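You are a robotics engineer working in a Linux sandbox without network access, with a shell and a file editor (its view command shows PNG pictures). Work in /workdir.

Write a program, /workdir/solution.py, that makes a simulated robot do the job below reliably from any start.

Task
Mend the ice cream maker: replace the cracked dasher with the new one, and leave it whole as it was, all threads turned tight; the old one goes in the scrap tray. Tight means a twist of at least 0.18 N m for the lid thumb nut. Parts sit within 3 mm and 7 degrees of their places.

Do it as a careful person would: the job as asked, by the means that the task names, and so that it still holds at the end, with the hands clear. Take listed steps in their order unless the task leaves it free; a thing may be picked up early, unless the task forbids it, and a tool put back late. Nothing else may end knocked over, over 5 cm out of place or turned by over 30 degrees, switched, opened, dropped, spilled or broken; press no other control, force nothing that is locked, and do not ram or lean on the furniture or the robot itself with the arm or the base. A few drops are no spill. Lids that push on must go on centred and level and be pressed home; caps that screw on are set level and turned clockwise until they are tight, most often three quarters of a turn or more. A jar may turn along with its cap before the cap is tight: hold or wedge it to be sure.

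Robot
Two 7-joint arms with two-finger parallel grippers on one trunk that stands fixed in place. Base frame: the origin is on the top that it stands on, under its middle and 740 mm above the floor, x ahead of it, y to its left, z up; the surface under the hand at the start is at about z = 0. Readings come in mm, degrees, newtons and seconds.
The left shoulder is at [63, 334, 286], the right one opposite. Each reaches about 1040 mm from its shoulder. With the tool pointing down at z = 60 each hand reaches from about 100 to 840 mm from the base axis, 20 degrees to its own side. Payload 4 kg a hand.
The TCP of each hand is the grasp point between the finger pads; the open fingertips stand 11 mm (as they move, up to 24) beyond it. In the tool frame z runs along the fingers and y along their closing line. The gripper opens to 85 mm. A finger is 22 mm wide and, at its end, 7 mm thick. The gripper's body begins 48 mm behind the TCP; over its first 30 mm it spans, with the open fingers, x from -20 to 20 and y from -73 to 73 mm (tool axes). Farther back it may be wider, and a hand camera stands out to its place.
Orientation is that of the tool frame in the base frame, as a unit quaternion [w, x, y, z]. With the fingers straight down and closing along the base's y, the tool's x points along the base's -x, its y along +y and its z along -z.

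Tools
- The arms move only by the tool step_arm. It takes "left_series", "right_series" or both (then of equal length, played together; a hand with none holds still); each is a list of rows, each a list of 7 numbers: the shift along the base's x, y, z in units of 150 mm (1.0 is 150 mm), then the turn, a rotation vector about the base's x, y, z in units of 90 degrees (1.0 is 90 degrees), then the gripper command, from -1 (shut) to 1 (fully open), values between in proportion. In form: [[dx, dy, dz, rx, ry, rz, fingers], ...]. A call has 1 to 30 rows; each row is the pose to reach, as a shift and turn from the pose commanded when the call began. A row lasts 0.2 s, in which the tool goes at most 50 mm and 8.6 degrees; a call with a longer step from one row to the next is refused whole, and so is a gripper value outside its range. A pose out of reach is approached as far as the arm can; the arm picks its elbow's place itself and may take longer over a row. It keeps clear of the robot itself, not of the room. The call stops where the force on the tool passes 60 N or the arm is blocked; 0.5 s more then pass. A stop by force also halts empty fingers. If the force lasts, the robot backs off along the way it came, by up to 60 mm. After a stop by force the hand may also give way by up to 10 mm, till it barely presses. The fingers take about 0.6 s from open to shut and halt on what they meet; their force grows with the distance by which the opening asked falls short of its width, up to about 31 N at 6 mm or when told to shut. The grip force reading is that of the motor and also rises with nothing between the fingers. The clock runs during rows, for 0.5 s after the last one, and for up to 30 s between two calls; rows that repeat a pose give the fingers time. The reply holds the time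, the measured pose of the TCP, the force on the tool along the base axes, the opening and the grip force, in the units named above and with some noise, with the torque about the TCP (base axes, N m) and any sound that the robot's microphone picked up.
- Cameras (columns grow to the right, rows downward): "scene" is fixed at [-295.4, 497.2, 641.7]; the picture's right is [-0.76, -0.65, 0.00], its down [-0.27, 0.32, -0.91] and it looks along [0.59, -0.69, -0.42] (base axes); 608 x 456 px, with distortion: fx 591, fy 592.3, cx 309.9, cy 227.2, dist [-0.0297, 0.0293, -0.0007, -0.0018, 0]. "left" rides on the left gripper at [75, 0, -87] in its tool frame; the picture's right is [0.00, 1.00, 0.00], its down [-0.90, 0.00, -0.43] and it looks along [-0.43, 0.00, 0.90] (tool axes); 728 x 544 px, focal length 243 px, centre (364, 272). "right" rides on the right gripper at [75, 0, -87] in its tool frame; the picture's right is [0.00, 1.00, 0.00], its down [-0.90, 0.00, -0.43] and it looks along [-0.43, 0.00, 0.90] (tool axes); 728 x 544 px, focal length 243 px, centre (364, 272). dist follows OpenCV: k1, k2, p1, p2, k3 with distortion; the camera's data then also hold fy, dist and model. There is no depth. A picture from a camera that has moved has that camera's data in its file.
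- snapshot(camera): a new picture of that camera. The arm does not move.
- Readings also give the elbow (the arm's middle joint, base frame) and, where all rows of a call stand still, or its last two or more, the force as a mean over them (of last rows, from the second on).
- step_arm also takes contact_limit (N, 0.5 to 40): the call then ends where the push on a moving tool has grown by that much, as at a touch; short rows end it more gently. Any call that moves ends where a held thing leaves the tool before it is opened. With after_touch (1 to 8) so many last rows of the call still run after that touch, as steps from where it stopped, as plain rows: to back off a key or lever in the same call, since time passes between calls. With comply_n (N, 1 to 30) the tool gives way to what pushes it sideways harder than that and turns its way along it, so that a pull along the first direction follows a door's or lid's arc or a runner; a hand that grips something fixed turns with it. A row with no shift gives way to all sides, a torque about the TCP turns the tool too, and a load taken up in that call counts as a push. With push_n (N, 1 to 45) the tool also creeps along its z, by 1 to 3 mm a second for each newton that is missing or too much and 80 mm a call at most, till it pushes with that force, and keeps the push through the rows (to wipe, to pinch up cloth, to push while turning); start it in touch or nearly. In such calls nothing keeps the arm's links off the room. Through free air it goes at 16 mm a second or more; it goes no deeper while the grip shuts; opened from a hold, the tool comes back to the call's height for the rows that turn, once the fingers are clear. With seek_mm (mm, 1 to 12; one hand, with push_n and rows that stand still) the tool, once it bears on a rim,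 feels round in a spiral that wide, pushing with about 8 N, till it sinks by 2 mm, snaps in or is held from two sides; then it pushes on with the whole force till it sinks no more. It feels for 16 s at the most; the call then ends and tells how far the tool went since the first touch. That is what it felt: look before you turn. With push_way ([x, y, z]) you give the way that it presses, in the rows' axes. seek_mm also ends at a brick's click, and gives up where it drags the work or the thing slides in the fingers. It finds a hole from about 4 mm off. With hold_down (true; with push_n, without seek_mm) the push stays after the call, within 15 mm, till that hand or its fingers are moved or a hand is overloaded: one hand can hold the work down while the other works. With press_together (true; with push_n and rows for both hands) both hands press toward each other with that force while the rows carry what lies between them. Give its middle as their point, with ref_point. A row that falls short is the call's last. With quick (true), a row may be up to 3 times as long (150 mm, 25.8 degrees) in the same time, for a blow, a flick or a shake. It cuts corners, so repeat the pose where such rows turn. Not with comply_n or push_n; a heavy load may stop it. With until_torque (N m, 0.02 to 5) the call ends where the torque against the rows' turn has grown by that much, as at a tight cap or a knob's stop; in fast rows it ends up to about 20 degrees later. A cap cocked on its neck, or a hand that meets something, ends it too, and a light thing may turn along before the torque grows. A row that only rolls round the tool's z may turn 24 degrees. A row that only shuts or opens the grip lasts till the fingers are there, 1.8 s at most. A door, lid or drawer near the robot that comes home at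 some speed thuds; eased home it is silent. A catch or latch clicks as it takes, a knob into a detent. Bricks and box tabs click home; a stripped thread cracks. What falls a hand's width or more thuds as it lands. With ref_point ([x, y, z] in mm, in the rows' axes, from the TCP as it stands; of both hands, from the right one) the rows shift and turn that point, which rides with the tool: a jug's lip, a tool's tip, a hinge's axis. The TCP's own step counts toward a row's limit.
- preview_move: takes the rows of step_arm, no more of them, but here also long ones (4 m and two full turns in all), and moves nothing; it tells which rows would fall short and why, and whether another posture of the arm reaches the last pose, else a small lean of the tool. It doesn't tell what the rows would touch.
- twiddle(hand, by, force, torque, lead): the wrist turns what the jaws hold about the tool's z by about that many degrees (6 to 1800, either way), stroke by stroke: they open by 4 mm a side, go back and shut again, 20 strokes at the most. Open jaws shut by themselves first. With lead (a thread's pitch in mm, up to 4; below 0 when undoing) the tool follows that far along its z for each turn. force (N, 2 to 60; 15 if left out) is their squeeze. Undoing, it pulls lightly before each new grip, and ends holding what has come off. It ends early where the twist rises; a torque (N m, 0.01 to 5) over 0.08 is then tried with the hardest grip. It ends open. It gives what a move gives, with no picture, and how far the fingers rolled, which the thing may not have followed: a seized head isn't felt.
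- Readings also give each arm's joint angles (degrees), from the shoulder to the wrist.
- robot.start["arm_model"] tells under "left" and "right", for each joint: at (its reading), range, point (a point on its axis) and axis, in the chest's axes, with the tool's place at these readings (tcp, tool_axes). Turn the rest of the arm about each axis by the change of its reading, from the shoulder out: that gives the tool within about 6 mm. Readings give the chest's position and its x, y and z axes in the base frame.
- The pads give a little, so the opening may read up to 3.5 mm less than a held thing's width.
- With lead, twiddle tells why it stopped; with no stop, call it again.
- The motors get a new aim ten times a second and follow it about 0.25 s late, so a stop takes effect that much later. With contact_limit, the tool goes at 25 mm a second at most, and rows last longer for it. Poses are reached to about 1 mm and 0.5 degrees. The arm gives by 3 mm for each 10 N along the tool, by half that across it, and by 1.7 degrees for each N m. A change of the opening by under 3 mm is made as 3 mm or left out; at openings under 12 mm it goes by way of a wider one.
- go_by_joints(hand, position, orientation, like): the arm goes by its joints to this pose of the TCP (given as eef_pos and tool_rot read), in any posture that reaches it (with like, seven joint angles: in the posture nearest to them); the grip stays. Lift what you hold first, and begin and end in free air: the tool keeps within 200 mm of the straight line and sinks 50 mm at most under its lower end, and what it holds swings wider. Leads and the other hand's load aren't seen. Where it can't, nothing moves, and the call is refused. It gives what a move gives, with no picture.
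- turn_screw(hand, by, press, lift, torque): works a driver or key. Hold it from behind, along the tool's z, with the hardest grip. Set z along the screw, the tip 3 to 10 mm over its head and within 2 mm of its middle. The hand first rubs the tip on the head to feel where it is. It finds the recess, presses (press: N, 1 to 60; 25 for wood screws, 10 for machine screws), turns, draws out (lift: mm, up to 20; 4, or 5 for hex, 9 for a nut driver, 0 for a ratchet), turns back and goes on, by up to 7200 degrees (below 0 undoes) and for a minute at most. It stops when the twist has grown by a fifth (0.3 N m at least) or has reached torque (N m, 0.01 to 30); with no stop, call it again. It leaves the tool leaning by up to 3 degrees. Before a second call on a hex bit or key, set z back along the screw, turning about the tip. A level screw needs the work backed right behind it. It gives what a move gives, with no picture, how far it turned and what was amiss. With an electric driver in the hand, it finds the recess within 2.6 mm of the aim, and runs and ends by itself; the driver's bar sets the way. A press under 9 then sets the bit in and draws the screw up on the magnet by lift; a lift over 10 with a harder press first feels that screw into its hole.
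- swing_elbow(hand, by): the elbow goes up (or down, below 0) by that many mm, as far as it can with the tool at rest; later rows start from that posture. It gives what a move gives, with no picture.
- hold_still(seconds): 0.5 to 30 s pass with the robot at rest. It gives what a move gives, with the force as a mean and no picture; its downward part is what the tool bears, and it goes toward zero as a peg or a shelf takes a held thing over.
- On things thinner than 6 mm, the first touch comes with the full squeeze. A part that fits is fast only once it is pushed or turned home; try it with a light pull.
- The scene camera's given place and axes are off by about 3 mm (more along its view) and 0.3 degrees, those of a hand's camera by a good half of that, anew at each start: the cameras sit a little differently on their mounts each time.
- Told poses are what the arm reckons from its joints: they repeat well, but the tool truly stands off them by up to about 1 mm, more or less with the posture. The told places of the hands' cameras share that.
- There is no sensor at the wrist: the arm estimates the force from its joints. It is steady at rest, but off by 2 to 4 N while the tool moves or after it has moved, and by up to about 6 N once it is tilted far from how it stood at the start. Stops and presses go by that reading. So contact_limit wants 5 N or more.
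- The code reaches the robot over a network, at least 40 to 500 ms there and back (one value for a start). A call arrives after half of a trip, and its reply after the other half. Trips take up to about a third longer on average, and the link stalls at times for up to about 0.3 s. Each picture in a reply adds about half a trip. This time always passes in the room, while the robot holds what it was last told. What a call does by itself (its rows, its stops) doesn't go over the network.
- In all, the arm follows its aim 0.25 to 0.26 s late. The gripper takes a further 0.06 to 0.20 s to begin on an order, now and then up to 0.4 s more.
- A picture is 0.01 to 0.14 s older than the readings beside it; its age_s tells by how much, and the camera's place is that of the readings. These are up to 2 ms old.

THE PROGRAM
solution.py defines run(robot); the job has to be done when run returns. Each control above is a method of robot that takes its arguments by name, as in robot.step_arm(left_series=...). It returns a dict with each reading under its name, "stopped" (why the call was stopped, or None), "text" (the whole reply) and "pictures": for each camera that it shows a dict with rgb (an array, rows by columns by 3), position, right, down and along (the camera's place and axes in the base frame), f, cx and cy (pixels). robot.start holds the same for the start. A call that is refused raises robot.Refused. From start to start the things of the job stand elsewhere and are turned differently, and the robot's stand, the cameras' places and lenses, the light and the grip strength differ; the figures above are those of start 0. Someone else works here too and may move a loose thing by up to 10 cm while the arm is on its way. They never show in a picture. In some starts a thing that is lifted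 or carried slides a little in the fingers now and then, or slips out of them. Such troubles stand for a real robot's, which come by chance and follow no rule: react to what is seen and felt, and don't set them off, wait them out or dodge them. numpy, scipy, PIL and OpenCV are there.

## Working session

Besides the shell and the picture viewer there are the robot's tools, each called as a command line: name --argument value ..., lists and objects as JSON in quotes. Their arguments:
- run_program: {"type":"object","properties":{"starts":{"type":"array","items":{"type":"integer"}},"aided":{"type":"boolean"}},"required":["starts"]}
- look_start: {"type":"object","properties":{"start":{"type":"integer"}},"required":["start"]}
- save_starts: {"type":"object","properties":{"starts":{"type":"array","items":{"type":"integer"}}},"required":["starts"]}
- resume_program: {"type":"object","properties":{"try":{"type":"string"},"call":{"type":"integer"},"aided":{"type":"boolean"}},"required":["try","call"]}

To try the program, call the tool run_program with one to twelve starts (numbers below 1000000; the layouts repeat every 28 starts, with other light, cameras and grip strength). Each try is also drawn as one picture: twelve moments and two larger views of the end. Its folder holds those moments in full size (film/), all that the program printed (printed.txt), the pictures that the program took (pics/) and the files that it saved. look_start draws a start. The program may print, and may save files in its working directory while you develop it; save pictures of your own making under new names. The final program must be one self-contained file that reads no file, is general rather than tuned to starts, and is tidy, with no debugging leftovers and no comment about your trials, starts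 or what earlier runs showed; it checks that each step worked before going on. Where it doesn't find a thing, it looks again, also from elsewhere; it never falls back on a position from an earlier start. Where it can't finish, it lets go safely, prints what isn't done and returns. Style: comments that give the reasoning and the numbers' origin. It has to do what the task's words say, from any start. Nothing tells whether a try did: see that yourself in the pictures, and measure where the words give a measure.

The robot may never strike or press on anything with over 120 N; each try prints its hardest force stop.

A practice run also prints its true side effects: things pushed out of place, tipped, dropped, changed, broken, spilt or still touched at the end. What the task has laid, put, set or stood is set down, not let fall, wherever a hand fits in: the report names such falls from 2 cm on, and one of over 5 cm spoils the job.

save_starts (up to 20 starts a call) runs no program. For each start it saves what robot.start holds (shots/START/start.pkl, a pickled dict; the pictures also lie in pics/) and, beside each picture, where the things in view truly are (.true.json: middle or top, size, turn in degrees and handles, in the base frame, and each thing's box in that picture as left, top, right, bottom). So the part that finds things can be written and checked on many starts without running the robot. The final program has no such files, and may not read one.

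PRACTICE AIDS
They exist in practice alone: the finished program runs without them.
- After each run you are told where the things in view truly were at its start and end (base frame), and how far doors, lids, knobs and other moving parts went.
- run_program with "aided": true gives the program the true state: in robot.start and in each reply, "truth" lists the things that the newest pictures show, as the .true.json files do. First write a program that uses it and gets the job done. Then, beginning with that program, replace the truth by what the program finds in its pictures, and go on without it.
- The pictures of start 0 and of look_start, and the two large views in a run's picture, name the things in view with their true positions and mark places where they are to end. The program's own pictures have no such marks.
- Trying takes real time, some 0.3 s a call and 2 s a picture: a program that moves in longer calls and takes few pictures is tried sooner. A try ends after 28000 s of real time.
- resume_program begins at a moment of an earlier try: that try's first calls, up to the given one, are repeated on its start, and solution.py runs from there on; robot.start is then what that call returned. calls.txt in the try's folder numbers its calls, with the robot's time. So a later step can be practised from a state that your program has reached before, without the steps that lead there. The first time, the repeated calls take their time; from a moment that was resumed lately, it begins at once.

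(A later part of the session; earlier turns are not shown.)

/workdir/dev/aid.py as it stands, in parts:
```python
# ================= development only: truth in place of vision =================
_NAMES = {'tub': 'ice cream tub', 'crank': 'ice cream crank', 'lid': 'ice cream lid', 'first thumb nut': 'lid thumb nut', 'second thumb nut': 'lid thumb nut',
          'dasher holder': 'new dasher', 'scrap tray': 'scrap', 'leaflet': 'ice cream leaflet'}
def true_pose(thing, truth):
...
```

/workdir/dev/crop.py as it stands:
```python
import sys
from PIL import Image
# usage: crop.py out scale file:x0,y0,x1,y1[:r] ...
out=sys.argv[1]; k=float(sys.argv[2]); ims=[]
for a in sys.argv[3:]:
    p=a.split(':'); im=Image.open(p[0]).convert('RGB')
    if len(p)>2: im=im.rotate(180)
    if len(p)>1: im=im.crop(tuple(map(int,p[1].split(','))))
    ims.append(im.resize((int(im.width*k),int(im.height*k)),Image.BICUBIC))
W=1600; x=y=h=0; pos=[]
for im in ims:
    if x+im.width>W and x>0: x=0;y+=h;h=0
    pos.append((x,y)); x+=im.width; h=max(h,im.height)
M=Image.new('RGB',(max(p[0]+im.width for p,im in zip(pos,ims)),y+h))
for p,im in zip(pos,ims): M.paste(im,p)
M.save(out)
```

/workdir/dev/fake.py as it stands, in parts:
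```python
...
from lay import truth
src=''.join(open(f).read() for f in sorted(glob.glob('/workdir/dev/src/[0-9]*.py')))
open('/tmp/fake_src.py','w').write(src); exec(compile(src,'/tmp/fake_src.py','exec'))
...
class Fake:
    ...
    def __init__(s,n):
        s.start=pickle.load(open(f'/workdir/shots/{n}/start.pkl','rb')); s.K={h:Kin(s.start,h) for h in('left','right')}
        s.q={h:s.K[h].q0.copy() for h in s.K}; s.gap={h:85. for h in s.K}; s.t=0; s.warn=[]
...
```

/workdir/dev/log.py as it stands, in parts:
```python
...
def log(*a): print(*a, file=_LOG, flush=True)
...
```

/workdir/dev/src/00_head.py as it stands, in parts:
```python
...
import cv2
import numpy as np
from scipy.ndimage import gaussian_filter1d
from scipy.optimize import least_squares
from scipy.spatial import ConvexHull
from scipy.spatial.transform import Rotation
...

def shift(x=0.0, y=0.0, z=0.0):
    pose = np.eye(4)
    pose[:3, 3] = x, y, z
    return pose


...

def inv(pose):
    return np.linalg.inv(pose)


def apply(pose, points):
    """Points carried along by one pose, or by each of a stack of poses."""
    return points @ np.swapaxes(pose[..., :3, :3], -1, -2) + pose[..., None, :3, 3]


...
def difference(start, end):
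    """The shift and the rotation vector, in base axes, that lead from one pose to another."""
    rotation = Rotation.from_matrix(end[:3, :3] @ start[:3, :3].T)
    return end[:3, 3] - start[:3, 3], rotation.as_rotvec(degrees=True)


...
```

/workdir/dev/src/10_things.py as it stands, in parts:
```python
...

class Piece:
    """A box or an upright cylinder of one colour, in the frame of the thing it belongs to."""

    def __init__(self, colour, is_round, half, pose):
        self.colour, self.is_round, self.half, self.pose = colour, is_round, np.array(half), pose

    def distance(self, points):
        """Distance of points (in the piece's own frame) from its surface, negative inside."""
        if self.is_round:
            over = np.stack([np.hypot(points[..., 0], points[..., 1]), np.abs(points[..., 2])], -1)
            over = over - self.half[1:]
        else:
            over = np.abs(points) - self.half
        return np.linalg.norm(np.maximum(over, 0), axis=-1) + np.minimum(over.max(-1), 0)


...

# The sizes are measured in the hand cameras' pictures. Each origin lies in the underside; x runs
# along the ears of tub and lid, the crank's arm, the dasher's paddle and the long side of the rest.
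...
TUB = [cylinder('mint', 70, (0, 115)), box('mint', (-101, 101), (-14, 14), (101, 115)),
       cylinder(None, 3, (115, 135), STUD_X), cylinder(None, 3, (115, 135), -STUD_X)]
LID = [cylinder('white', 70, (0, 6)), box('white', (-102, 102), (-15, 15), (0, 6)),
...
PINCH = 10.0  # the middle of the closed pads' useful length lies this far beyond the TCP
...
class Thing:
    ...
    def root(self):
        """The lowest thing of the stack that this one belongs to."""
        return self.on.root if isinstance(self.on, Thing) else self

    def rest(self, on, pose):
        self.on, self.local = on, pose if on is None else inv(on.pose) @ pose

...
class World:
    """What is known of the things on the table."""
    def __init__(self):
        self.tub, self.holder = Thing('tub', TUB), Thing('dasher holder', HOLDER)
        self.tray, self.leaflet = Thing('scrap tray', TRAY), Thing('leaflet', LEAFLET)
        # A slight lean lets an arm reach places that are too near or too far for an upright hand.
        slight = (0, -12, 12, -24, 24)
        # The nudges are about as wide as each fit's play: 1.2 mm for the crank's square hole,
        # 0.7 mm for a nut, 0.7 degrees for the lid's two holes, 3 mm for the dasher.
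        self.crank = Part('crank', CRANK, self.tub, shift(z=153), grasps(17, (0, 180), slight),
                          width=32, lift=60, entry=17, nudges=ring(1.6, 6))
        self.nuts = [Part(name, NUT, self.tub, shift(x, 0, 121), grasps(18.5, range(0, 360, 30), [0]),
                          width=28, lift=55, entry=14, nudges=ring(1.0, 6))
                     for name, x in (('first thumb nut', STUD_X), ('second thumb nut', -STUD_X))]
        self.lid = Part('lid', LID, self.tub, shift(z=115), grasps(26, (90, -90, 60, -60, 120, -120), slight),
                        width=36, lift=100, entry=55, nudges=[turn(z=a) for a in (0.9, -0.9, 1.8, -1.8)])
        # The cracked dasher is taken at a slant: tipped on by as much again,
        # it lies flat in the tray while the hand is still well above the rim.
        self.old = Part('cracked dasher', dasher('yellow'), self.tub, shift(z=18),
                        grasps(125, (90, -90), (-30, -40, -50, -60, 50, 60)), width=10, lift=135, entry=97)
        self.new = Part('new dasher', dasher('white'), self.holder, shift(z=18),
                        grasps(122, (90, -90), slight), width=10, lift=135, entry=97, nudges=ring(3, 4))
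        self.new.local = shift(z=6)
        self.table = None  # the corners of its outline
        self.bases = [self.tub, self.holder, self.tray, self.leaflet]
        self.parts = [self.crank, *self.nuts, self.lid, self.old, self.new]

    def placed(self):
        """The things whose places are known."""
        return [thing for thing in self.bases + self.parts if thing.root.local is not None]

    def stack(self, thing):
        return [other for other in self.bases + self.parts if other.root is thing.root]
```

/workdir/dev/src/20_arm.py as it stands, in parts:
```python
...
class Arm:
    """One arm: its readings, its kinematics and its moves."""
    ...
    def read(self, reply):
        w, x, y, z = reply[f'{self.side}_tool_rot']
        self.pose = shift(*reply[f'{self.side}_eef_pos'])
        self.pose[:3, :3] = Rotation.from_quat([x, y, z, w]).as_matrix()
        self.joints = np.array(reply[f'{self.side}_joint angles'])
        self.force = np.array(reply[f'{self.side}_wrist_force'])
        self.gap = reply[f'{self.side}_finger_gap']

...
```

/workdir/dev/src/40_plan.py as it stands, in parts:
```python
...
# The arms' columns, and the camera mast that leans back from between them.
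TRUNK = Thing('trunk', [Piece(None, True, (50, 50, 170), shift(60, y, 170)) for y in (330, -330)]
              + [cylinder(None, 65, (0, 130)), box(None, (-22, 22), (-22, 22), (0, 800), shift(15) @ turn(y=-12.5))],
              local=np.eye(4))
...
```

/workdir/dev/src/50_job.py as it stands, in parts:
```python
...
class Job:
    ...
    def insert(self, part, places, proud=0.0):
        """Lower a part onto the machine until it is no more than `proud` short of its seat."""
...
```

View /workdir/dev/m1.png

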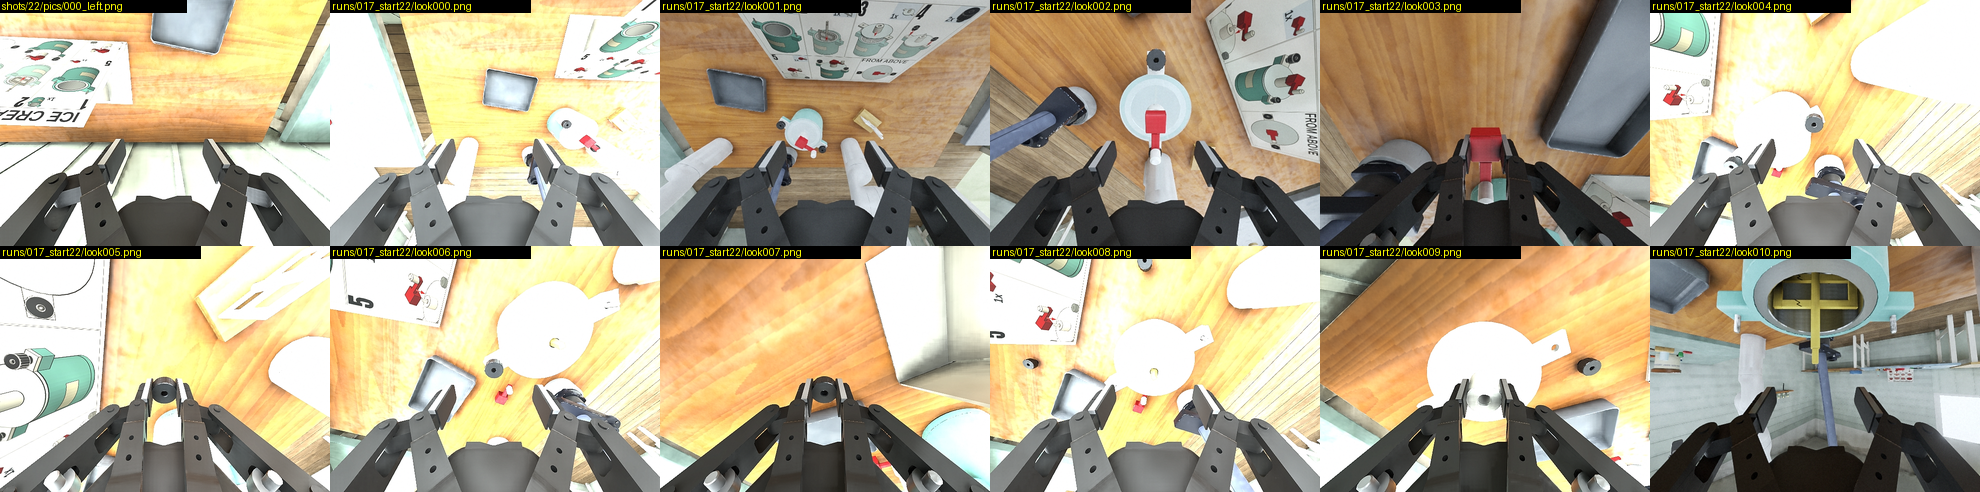

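View /workdir/dev/m2.png

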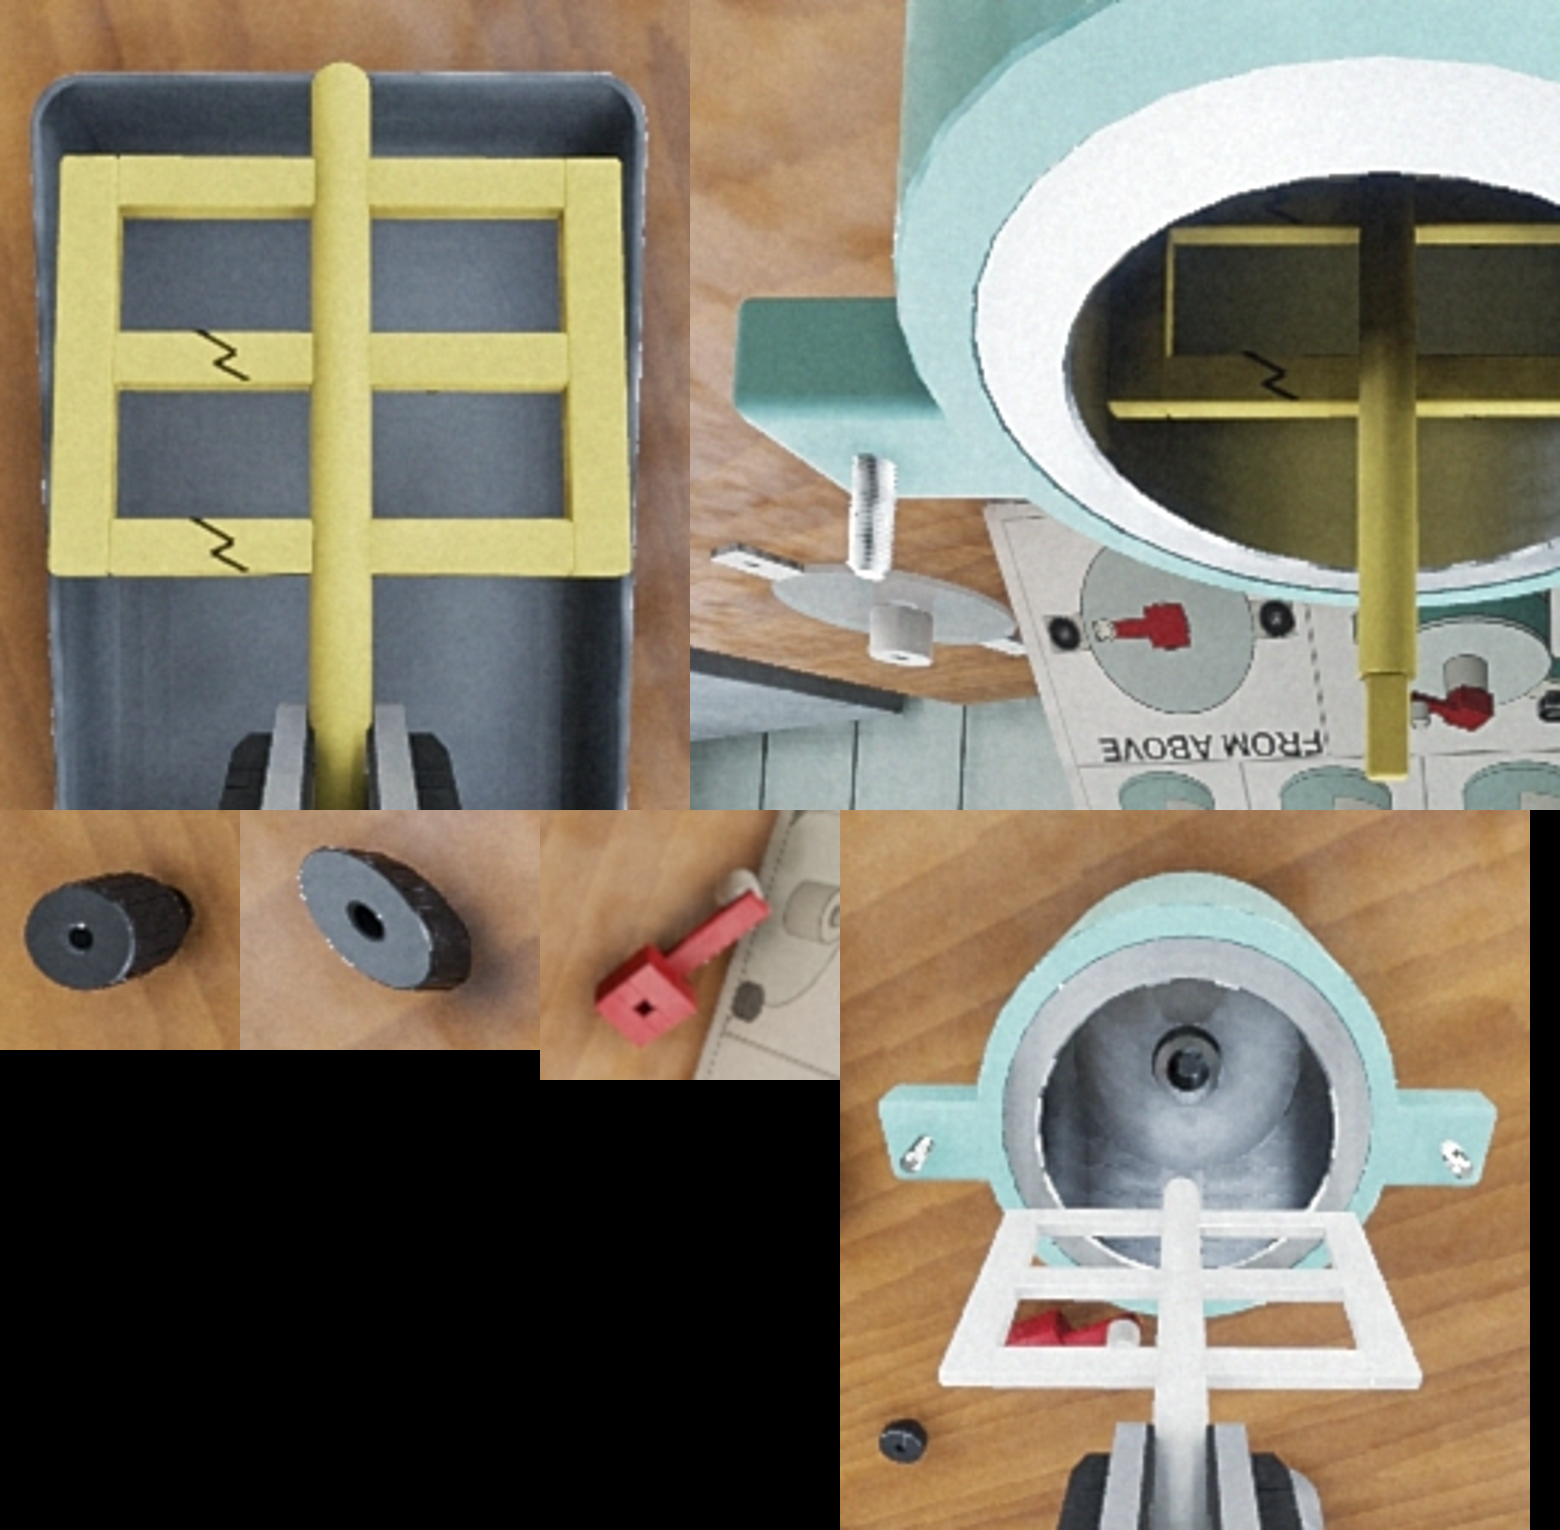

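```bash
cd /workdir && python3 - <<'E'
import cv2,glob,numpy as np
for s in range(28):
    print(s,[ '%.2f'%(cv2.imread(f'shots/{s}/pics/000_{h}.png')[:330,:,2]>=253).mean() for h in('left','right')],end='; ')
E
python3 dev/crop.py dev/m2.png 4 runs/019_start9/look002.png:180,290,380,470 runs/019_start9/look021.png:270,220,460,450 runs/019_start9/look017.png:290,220,440,400 runs/019_start9/look015.png:160,0,560,260
```

```text
0 ['0.00', '0.00']; 1 ['0.00', '0.00']; 2 ['0.00', '0.00']; 3 ['0.00', '0.00']; 4 ['0.00', '0.00']; 5 ['0.00', '0.00']; 6 ['0.00', '0.00']; 7 ['0.00', '0.00']; 8 ['0.00', '0.00']; 9 ['0.00', '0.00']; 10 ['0.00', '0.01']; 11 ['0.00', '0.00']; 12 ['0.00', '0.00']; 13 ['0.00', '0.00']; 14 ['0.00', '0.00']; 15 ['0.00', '0.00']; 16 ['0.00', '0.00']; 17 ['0.65', '0.00']; 18 ['0.00', '0.00']; 19 ['0.00', '0.00']; 20 ['0.00', '0.22']; 21 ['0.01', '0.00']; 22 ['0.55', '0.00']; 23 ['0.00', '0.00']; 24 ['0.00', '0.00']; 25 ['0.00', '0.00']; 26 ['0.00', '0.00']; 27 ['0.00', '0.01']; 
```

View /workdir/dev/m2.png

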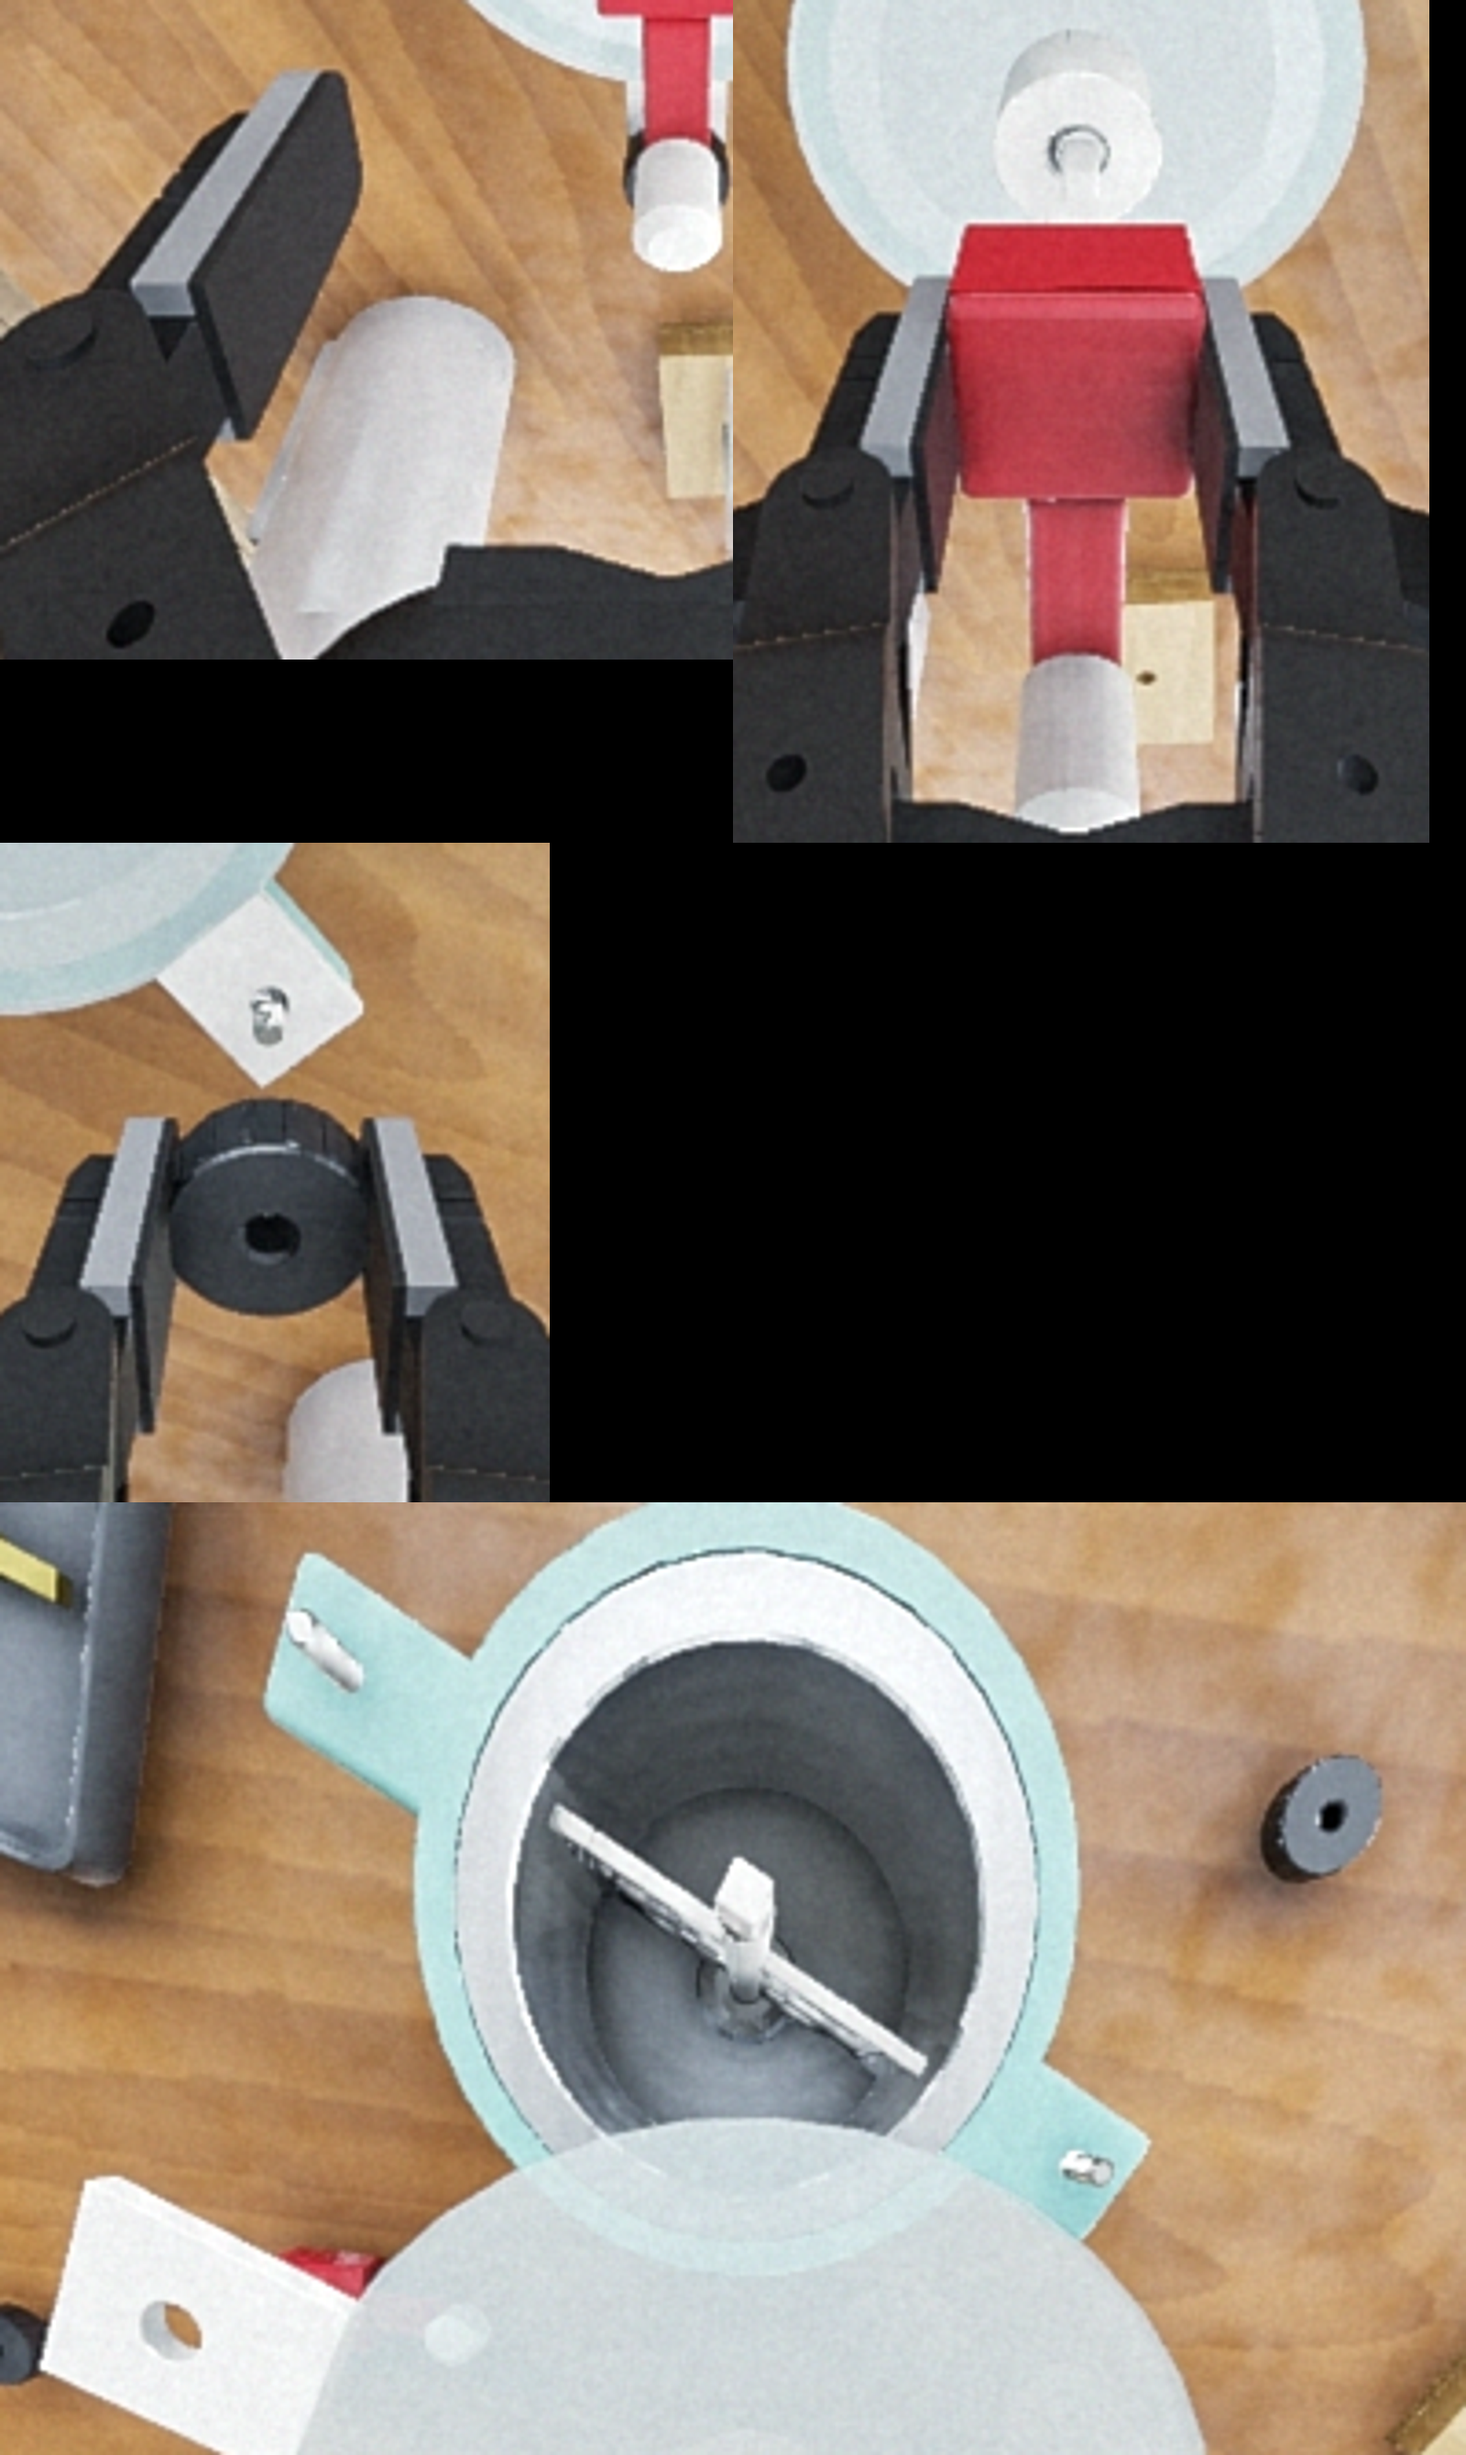

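```bash
cd /workdir && cp -r dev/src dev/src_v1 && python3 - <<'E'
p='dev/src/00_head.py'; s=open(p).read()
a=s.index("def shift("); b=s.index("def inv(")
s=s[:a]+'''def motion(way, rotation):
    """The pose that turns by a rotation vector and then shifts; stacks of them give a stack."""
    way, rotation = np.broadcast_arrays(way, np.radians(rotation))
    pose = np.tile(np.eye(4), (*way.shape[:-1], 1, 1))
    pose[..., :3, 3] = way
    pose[..., :3, :3] = Rotation.from_rotvec(rotation.reshape(-1, 3).copy()).as_matrix().reshape(*way.shape, 3)
    return pose


def shift(x=0.0, y=0.0, z=0.0):
    return motion(np.stack(np.broadcast_arrays(x, y, z), -1), np.zeros(3))


def turn(x=0.0, y=0.0, z=0.0):
    return motion(np.zeros(3), np.stack(np.broadcast_arrays(x, y, z), -1))


'''+s[b:]
s=s.replace("def inv(pose):\n    return np.linalg.inv(pose)\n\n\n","").replace("import numpy as np\n","import numpy as np\nfrom numpy.linalg import inv, norm\n").replace("from scipy.optimize import least_squares\n","")
open(p,'w').write(s)
import glob
for p in glob.glob('dev/src/*.py'):
    s=open(p).read().replace('np.linalg.norm(','norm('); open(p,'w').write(s)
p='dev/src/10_things.py'; s=open(p).read()
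a=s.index("class Piece"); b=s.index("PINCH = ")
s=s[:a]+'''WHITE, PALE, GREY, BLACK, RED, YELLOW, PINE, PLAIN = range(8)  # PLAIN pieces are not looked for


class Piece:
    """A box or an upright cylinder of one colour, in the frame of the thing it belongs to.

    `hollow` makes a vessel of it, open at the top: the thickness of its wall and of its floor.
    """

    def __init__(self, colour, is_round, half, pose, hollow=None):
        self.colour, self.is_round, self.half, self.pose = colour, is_round, np.array(half, float), pose
        self.hollow = hollow

    def distance(self, points):
        """Distance of points (in the piece's own frame) from its surface, negative inside."""
        over = np.abs(points) - self.half
        if self.is_round:
            over = np.stack([np.hypot(points[..., 0], points[..., 1]) - self.half[0], over[..., 2]], -1)
        distance = norm(np.maximum(over, 0), axis=-1) + np.minimum(over.max(-1), 0)
        if self.hollow:
            wall, floor = self.hollow
            within = np.minimum(-over[..., :-1].max(-1) - wall, points[..., 2] + self.half[2] - floor)
            return np.maximum(distance, within)
        return distance

    def hit(self, eye, rays):
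        """At what multiple of its length each ray from the eye meets the piece; infinite if never."""
        rays = np.where(rays == 0, 1e-9, rays)
        middle, spread = -eye / rays, self.half / np.abs(rays)
        if self.is_round:
            square = (rays[:, :2] ** 2).sum(1, keepdims=True)
            middle[:, :2] = nearest = -rays[:, :2] @ eye[:2, None] / square
            chord = nearest ** 2 + (self.half[0] ** 2 - eye[:2] @ eye[:2]) / square
            spread[:, :2] = np.sign(chord) * np.sqrt(np.abs(chord))
        enter, leave = (middle - spread).max(1), (middle + spread).min(1)
        is_open = self.distance(eye + enter[:, None] * rays) > 0.01 if self.hollow else False
        return np.where((enter > 0) & (enter < leave), np.where(is_open, leave, enter), np.inf)

    def edges(self):
        """Rows for points along the edges: place, the two faces' normals, radius and inner depth.

        The flanks of a cylinder depend on the view: they are points of its axis, with a radius.
        """
        axes, depth = np.eye(3), np.median(self.half)
        spacing = max(2.5, depth / 10)

        def along(axis):
            count = int(2 * self.half[axis] / spacing) + 1
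            return np.outer((2 * np.arange(count) + 1) / count - 1, self.half * axes[axis])

        if self.is_round:
            angles = np.linspace(0, 2 * np.pi, int(2 * np.pi * self.half[0] / spacing), endpoint=False)
            sides = np.stack([np.cos(angles), np.sin(angles), 0 * angles], 1)
            rows = [((side + end) * self.half, side, end, 0) for side in sides for end in (axes[2], -axes[2])]
            rows += [(point, axes[0], side, self.half[0]) for point in along(2) for side in (axes[1], -axes[1])]
        else:
            rows = [(point + (first + second) * self.half, first, second, 0) for k in range(3) for point in along(k)
                    for first in (axes[k - 1], -axes[k - 1]) for second in (axes[k - 2], -axes[k - 2])]
        return np.array([np.r_[(*row, depth)] for row in rows])


def box(colour, xs, ys, zs, pose=np.eye(4), hollow=None):
    low, high = np.array([xs, ys, zs], float).T
    return Piece(colour, False, (high - low) / 2, pose @ shift(*(high + low) / 2), hollow)


def cylinder(colour, radius, zs, x=0.0, y=0.0, hollow=None):
    return Piece(colour, True, (radius, radius, (zs[1] - zs[0]) / 2), shift(x, y, np.mean(zs)), hollow)


# The sizes are measured in the hand cameras' pictures. Each origin lies in the underside; x runs
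# along the ears of tub and lid, the crank's arm, the dasher's paddle and the long side of the rest.
STUD_X = 88.0
TUB = [cylinder(PALE, 70, (0, 115), hollow=(19, 18)),
       box(PALE, (65, 101), (-14, 14), (101, 115)), box(PALE, (-101, -65), (-14, 14), (101, 115)),
       cylinder(PLAIN, 3, (115, 135), STUD_X), cylinder(PLAIN, 3, (115, 135), -STUD_X)]
LID = [cylinder(PALE, 70, (0, 6)), box(PALE, (-102, 102), (-15, 15), (0, 6)), cylinder(PALE, 18, (6, 38))]
NUT = [cylinder(BLACK, 14, (9, 21)), cylinder(BLACK, 9, (0, 9))]
CRANK = [box(RED, (-16, 16), (-16, 16), (0, 24)), box(RED, (0, 61), (-7, 7), (16, 24)),
         cylinder(WHITE, 8.5, (24, 46), 52)]
HOLDER = [box(PINE, (-55, 55), (-35, 35), (0, 21))]
TRAY = [box(GREY, (-100, 100), (-70, 70), (0, 30), hollow=(3, 4))]
LEAFLET = [box(PALE, (-210, 210), (0, 297), (-3, 0), shift(y=-96) @ turn(x=63)),
           box(PALE, (-210, 210), (-96, 96), (0, 3))]


def dasher(colour):
    return [cylinder(colour, 5, (0, 135)), box(colour, (-3.75, 3.75), (-3.75, 3.75), (135, 152)),
            *[box(colour, (x - 5, x + 5), (-2, 2), (17, 87)) for x in (-43, 43)],
            *[box(colour, (-48, 48), (-2, 2), (z - 4.5, z + 4.5)) for z in (21.5, 52, 82.5)]]


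'''+s[b:]
s=s.replace("dasher('yellow')","dasher(YELLOW)").replace("dasher('white')","dasher(WHITE)")
open(p,'w').write(s)
p='dev/src/40_plan.py'; s=open(p).read()
s=s.replace("[Piece(None, True, (50, 50, 170), shift(60, y, 170)) for y in (330, -330)]","[cylinder(PALE, 50, (0, 340), 60, y) for y in (330, -330)]").replace("cylinder(None,","cylinder(PLAIN,").replace("box(None,","box(PLAIN,")
open(p,'w').write(s)
E
cat > dev/src/30_vision.py <<'E'


# --------------------------------------------------------------------------------------- vision

# A hand camera's nominal pose in the tool frame. The true one is off by a millimetre or two.
CAMERA = np.array([[0, -0.9027, -0.4303, 74.53], [1, 0, 0, 0.08], [0, -0.4303, 0.9027, -87.17], [0, 0, 0, 1]])
FLAT = np.array([1, 1, 0, 0, 0, 1])  # of three shifts and three turns, those that the table leaves free


def ramp(values, low, high):
    return np.clip((values - low) / (high - low), 0, 1)


def fingertip(gap):
    """How far the fingertips stand beyond the TCP: they swing on arcs."""
    return 24 - 13 * (max(gap - 10, 0) / 75) ** 2


class View:
    """A picture from a hand: where it was taken, and how much each pixel looks like each colour."""

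    def __init__(self, picture, arm):
        self.rgb, self.focal = picture['rgb'].astype(np.float32), picture['f']
        self.centre = np.array([picture['cx'], picture['cy']]) - 0.5
        self.camera = arm.pose @ arm.mount
        self.free = np.zeros(self.rgb.shape[:2], np.uint8)  # 0 on the border and on the gripper
        self.free[3:430, 3:-3] = 1
        tip, half = fingertip(arm.gap), arm.gap / 2
        finger = [*product((-11.5, 11.5), (half - 0.7, half + 10), (tip + 1.5, tip - 39)), (8, half + 17, tip - 5)]
        links = [*product((-15, 15), (half, half + 24), [tip - 31]), *product((-21, 21), (4, 130), [-75])]
        for points, side in product((finger, links), (1, -1)):
            pixels = self.project(apply(arm.pose, np.array(points) * [1, side, 1]))
            cv2.fillConvexPoly(self.free, cv2.convexHull(pixels.round().astype(np.int32)), 0)
        # Hues are differences of log levels; brightness counts from that of the table's wood.
        r, g, b = np.moveaxis(np.log(cv2.GaussianBlur(self.rgb, (0, 0), 0.8) + 10), 2, 0)
        redness, yellowness = r - g, g - b
        warm = (redness + yellowness > 0.3) & (redness > 0.03) & (yellowness > 0.15) & (self.free > 0)
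        wood = warm if warm.any() else self.free > 0
        light = np.minimum(g, b) - np.median(g[wood])
        warmth = (r - b) / max(np.median((r - b)[wood]), 0.4)
        self.features = redness, yellowness, light, warmth
        self.wood = warm & (redness > 0.1) & (warmth > 0.7 * np.percentile(warmth[wood], 90))
        self.glare = (self.rgb[self.free > 0, 0] > 252).mean()
        cool = ramp(warmth, 0.45, 0.25)
        self.colours = np.array([cool * ramp(light, -0.2, 0.1),
                                 cool * ramp(light, -0.7, -0.4),
                                 cool * ramp(light, 0.35, 0.15),
                                 ramp(r - np.median(r[wood]), -0.3, -0.55) * ramp(warmth, 0.8, 0.5),
                                 ramp(redness - yellowness, 0.2, 0.35),
                                 ramp(yellowness - 3 * redness, 0.05, 0.2),
                                 ramp(yellowness - 2 * redness, -0.05, 0.05) * (1 - cool)])

    def project(self, points):
        local = (points - self.camera[:3, 3]) @ self.camera[:3, :3]
        return local[..., :2] / np.maximum(local[..., 2:], 1) * self.focal + self.centre

    def rays(self, pixels):
        return np.insert((pixels - self.centre) / self.focal, 2, 1, axis=-1) @ self.camera[:3, :3].T

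    def index(self, points):
        """Rows and columns at which points are seen; those out of the picture fall on its border."""
        pixels = np.clip(self.project(points) + 0.5, 0, np.array(self.free.shape[::-1]) - 1).astype(int)
        return pixels[..., 1], pixels[..., 0]

    def cast(self, points, scene):
        """What lies first on the lines of sight through points: how far behind them, and its colour."""
        eye, reaches, colours = self.camera[:3, 3], [], []
        for thing, pose in scene:
            for piece in thing.pieces:
                local = inv(pose @ piece.pose)
                reaches.append(piece.hit(apply(local, eye[None])[0], (points - eye) @ local[:3, :3].T))
                colours.append(piece.colour)
        behind = (np.min(reaches, 0) - 1) * norm(points - eye, axis=1)
        return behind, np.where(np.isinf(behind), PLAIN, np.array(colours)[np.argmin(reaches, 0)])

    def steps(self, points, outward, colours, reach):
        """Search across an outline for the picture's edges, out to about `reach` pixels.

        Gives the direction across, the offset of the likeliest edge and how clear that edge is.
        """
        pixels = self.project(points)
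        along = self.project(points + np.cross(points - self.camera[:3, 3], outward) / 1000) - pixels
        across = along[:, ::-1] * [1, -1] / norm(along, axis=1)[:, None]
        offsets = np.arange(-reach - 4, reach + 4.1, 0.5)
        lines = (pixels[:, None] + offsets[:, None] * across[:, None]).astype(np.float32)
        levels = cv2.remap(self.rgb, lines, None, cv2.INTER_LINEAR, borderMode=cv2.BORDER_REPLICATE)
        slope = norm(gaussian_filter1d(levels, 1.5, axis=1, order=1), axis=2)
        own = np.zeros_like(slope)
        for colour in np.unique(colours):
            own[colours == colour] = cv2.remap(self.colours[colour], lines[colours == colour], None, cv2.INTER_LINEAR)
        before, here, after = slope[:, 3:-5], slope[:, 4:-4], slope[:, 5:-3]
        clear = (here > before) * (here >= after) * here / (here + 3) * own[:, :-8] * (1 - 0.7 * own[:, 8:])
        best = np.arange(len(points)), (clear * np.exp(-(offsets[4:-4] / reach) ** 2)).argmax(1)
        peak = (before - after)[best] / np.minimum((before - 2 * here + after)[best], -1e-6) / 4
        return across, offsets[4:-4][best[1]] + np.clip(peak, -0.5, 0.5), clear[best]


class Shape:
    """The edges of a thing and of the parts that it carries, in its own frame."""

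    def __init__(self, members):
        self.members, rows = members, []
        for thing, place in members:
            for piece in thing.pieces:
                pose, edges = place @ piece.pose, piece.edges()
                rows.append(np.c_[apply(pose, edges[:, :3]), edges[:, 3:6] @ pose[:3, :3].T,
                                  edges[:, 6:9] @ pose[:3, :3].T, edges[:, 9:], np.full(len(edges), piece.colour)])
        rows = np.vstack(rows)
        beside = rows[:, :3] + rows[:, 3:6] + rows[:, 6:9]
        buried = np.any([thing.distance(beside, place) < 0 for thing, place in members], axis=0) & (rows[:, 9] == 0)
        self.rows = RANDOM.permutation(rows[~buried & (rows[:, 11] != PLAIN)])

    def outline(self, view, poses, count=None):
        """Edge points and outward directions at each pose, and which of them are on the silhouette."""
        points, first, second, radius = np.split(self.rows[:count, :10], [3, 6, 9], axis=1)
        eyes = np.einsum('...ji,...j->...i', poses[..., :3, :3], view.camera[:3, 3] - poses[..., :3, 3])
        a, b = (((points * normal).sum(1) - eyes @ normal.T)[..., None] for normal in (first, second))
        outward = (first * b - second * a) * np.where(radius > 0, 1, np.sign(b - a)) / (np.hypot(a, b) + 1e-9)
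        shown = (radius > 0) | (a * b < 0)
        return apply(poses, points + radius * outward), outward @ np.swapaxes(poses[..., :3, :3], -1, -2), shown[..., 0]

    def match(self, views, poses, blur, count):
        """For each pose, how much more of the own colour lies `blur` mm inside the outline than outside."""
        depth, colours = np.minimum(self.rows[:count, 10:11], blur), self.rows[:count, 11].astype(int)
        scores = np.zeros(len(poses))
        for view, first in product(views, range(0, len(poses), 1000)):
            points, outward, shown = self.outline(view, poses[first:first + 1000], count)
            inner, outer = view.index(points - depth * outward), view.index(points + blur * outward)
            step = view.colours[(colours, *inner)] * (1 - view.colours[(colours, *outer)])
            scores[first:first + 1000] += (step * shown * view.free[inner] * view.free[outer]).sum(1) / (shown.sum(1) + 3)
        return scores

    def visible(self, view, pose, scene):
        """The points of the outline that are neither hidden nor in front of their own colour."""
        points, outward, shown = self.outline(view, pose)
        shown &= view.free[view.index(points)] > 0
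        points, outward, colours = points[shown], outward[shown], self.rows[shown, 11].astype(int)
        pixel = norm(points - view.camera[:3, 3], axis=1, keepdims=True) / view.focal
        behind, backdrop = view.cast(points + 2 * pixel * outward, scene + [(t, pose @ place) for t, place in self.members])
        shown = (behind > -5) & (np.maximum(backdrop, PALE) != np.maximum(colours, PALE))
        return points[shown], outward[shown], colours[shown]

    def fit(self, views, pose, frame, play, scene):
        """Lay the outline on the pictures' edges by moving it in a frame, about as far as `play` allows.

        Gives the pose, and the numbers of the outline's points that lie on an edge and that are in view.
        """
        moved, relative = np.zeros(6), inv(frame) @ pose
        for reach in (5, 4, 3, 2, 2, 2):
            nearby = (moved + np.eye(6) / 100) * play
            nudges = frame @ motion(nearby[:, :3], nearby[:, 3:]) @ relative @ inv(pose)
            matrix, pull, met, seen = np.eye(6), -moved, 0, 0
            for view in views:
                points, outward, colours = self.visible(view, pose, scene)
                if len(points):
                    across, offsets, clear = view.steps(points, outward, colours, reach)
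                    rates = 100 * ((view.project(apply(nudges, points)) - view.project(points)) * across).sum(2)
                    weighted = rates * clear / (1 + (2.5 * offsets / reach) ** 2)
                    matrix, pull = matrix + weighted @ rates.T, pull + weighted @ offsets
                    met, seen = met + ((np.abs(offsets) < 1.5) & (clear > 0.25)).sum(), seen + len(points)
            moved = moved + np.linalg.solve(matrix, pull)
            pose = frame @ motion(*np.split(moved * play, 2)) @ relative
        return pose, met, seen


RANDOM = np.random.default_rng(0)
E
cat > dev/ds.py <<'E'
"""offline data set of logged looks"""
import sys,pickle,glob,time,os
sys.path.insert(0,'/workdir/dev')
_src=''.join(open(f).read() for f in sorted(glob.glob('/workdir/dev/src/[0-9]*.py')))
_f='/tmp/ds_src%d.py'%os.getpid(); open(_f,'w').write(_src); exec(compile(_src,_f,'exec'))
np.set_printoptions(suppress=True,precision=2,linewidth=220)
NAMES = {'tub': 'ice cream tub', 'crank': 'ice cream crank', 'lid': 'ice cream lid', 'first thumb nut': 'lid thumb nut', 'second thumb nut': 'lid thumb nut','scrap tray': 'scrap', 'leaflet': 'ice cream leaflet'}
class A:
    def __init__(s,side): s.side=side; s.mount=CAMERA.copy()
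def truth_of(thing,truth):
    c=[t for t in truth or [] if t['name']==NAMES.get(thing.name,thing.name)]
    if thing.root.local is not None: c.sort(key=lambda t:norm(np.array(t.get('centre',t.get('top')))-middle(thing)))
    return c[0] if c else None
def middle(thing,pose=None): return apply(thing.pose if pose is None else pose,((thing.low+thing.high)/2)[None])[0]
def flat_pose(thing,t):
    P=shift(*t.get('centre',t.get('top')))@turn(z=t['yaw'])@shift(*-(thing.low+thing.high)/2); P[2,3]=0; return P
class Run:
    def __init__(s,d):
        s.d=d if d.startswith('/') else '/workdir/runs/'+d; s.name=s.d.split('/')[-1]
        s.looks=pickle.load(open(s.d+'/looks.pkl','rb')); s.start=pickle.load(open(s.d+'/start.pkl','rb'))
        class R: start=s.start
        s.arms={h:Arm(R,h) for h in('left','right')}
        for a in s.arms.values():
            a.mount=CAMERA.copy()
        t=s.start.get('truth'); s.t0=t['things'] if isinstance(t,dict) else t
        s.pose0={h:a.pose.copy() for h,a in s.arms.items()}
        if 'calibrate' in globals():
            for i in (0,1):
                w,v,a=s.get(i); calibrate(a,v)
    def start_views(s):
        V=[]
        for h,a in s.arms.items(): a.read(s.start); V.append(View(s.start['pictures'][h],a))
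        return V
    def get(s,i):
        l=s.looks[i]; w=World(); w.table=l['table']
        for h,a in s.arms.items(): a.pose,a.gap,a.joints,a.opening=l['arms'][h][:4]; a.load=None
        by={t.name:t for t in w.bases+w.parts}; by.update(s.arms)
        for t in w.bases+w.parts:
            on,t.local=l['state'][t.name]; t.on=by.get(on)
            if on in s.arms: s.arms[on].load=t
        for t in w.bases:
            for tr in [k['truth'] for k in s.looks[i::-1]]+[k['truth'] for k in s.looks[:2]]+[s.t0]:
                tt=truth_of(t,tr)
                if tt: t.local=flat_pose(t,tt); break
        a=s.arms[l['camera']]
        v=View(dict(l['picture'],rgb=cv2.imread(s.d+'/'+l['file'])[...,::-1]),a)
        return w,v,a
def runs(pat='01[5-9]*'):
    return [Run(d) for d in sorted(glob.glob('/workdir/runs/'+pat)) if os.path.exists(d+'/looks.pkl') and os.path.exists(d+'/start.pkl')]
def draw(view,items,k=3,margin=15,size=None):
    """items: (points, colour)"""
    U=np.vstack([view.project(p) for p,c in items]); U=np.clip(U,0,[727,543])
    lo=np.maximum(U.min(0)-margin,0).astype(int); hi=np.minimum(U.max(0)+margin,[728,544]).astype(int)
    if size: k=min(size/max(hi-lo),6)
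    im=cv2.resize(view.rgb[lo[1]:hi[1],lo[0]:hi[0]].astype(np.uint8),None,fx=k,fy=k,interpolation=cv2.INTER_CUBIC)
    for p,c in items:
        for u in (view.project(p)-lo+.5)*k-.5: cv2.circle(im,(int(u[0]*16),int(u[1]*16)),16,c,-1,cv2.LINE_AA,4)
    return im
def label(im,t):
    im=np.ascontiguousarray(im); cv2.putText(im,t,(2,11),0,.4,(0,0,0),3); cv2.putText(im,t,(2,11),0,.4,(255,255,0),1); return im
def paste(ims,out='/workdir/dev/m1.png',W=1600):
    from PIL import Image
    x=y=h=0; pos=[]
    for im in ims:
        if x+im.shape[1]>W and x>0: x=0;y+=h;h=0
        pos.append((x,y)); x+=im.shape[1]+4; h=max(h,im.shape[0]+4)
    M=Image.new('RGB',(max(p[0]+im.shape[1] for p,im in zip(pos,ims)),y+h))
    for p,im in zip(pos,ims): M.paste(Image.fromarray(im),p)
    M.save(out)
E
cat > /tmp/t.py <<'E'
exec(open('/workdir/dev/ds.py').read())
r=Run('019_start9'); ims=[]
def test(i,name,play=FLAT*5,size=390):
    w,v,a=r.get(i); th=getattr(w,name) if name[0]!='#' else w.nuts[int(name[1])]
    mem=[(t,inv(th.pose)@t.pose) for t in w.placed() if t is th or t.on is th]
    scene=[(t,t.pose) for t in w.placed()+[TRUNK] if t not in [m[0] for m in mem]]
    S=Shape(mem); frame=shift(*middle(th))
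    if th.on is a: frame=a.pose@shift(z=PINCH); play=np.array([3,.5,3,1,8,3])
    t0=time.time(); P,met,seen=S.fit([v],th.pose,frame,play,scene)
    print(i,name,*difference(th.pose,P),met,seen,'%.2f'%(time.time()-t0))
    p,o,c=S.visible(v,P,scene); ac,off,cl=v.steps(p,o,c,2); ok=(abs(off)<1.5)&(cl>.25)
    v.rgb[v.free==0]*=[1,1,2]; v.rgb=v.rgb.clip(0,255)
    ims.append(draw(v,[(p[ok],(0,255,0)),(p[~ok],(255,0,255))],size=size))
for i,n in [(0,'leaflet'),(0,'tray'),(1,'tub'),(12,'holder'),(2,'tub'),(21,'crank'),(17,'#0'),(9,'lid'),(10,'tub'),(11,'old'),(13,'new'),(15,'tub'),(11,'#1'),(4,'crank'),(20,'crank'),(6,'leaflet')]: test(i,n)
paste(ims)
E
python3 /tmp/t.py
```

```text
0 leaflet [1.31 0.92 0.  ] [0.  0.  0.1] 93 100 0.01
0 tray [0.46 2.31 0.  ] [0.   0.   0.46] 89 110 0.01
1 tub [-0.48  1.12  0.  ] [0.   0.   0.27] 296 388 0.04
12 holder [0.62 0.66 0.  ] [ 0.    0.   -0.42] 444 461 0.04
2 tub [-0.23 -0.14  0.  ] [0.   0.   0.16] 325 380 0.05
21 crank [-1.78 -4.34 -5.29] [-4.49  2.27 -0.29] 59 71 0.01
17 #0 [0.25 0.55 0.47] [ 0.57 -0.83  0.  ] 27 29 0.01
9 lid [-0.22  0.33  1.08] [-0.28  0.14 -0.01] 64 81 0.02
10 tub [-0.57 -0.34  0.  ] [0.  0.  0.1] 148 293 0.04
11 old [ 0.   -0.91  5.89] [ 2.98 -1.38 -0.15] 312 401 0.03
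13 new [1.42 0.29 1.81] [-0.01 -0.71 -0.48] 210 226 0.03
15 tub [0.17 0.2  0.  ] [ 0.    0.   -0.09] 90 103 0.03
11 #1 [-2.16  0.36  0.  ] [ 0.    0.   -0.03] 42 52 0.01
4 crank [0.32 0.73 0.  ] [0.   0.   0.14] 102 125 0.02
20 crank [-0.11 -0.2   0.  ] [ 0.    0.   -0.03] 110 126 0.02
6 leaflet [ 2.93 -0.18  0.  ] [ 0.    0.   -0.05] 62 66 0.01
```

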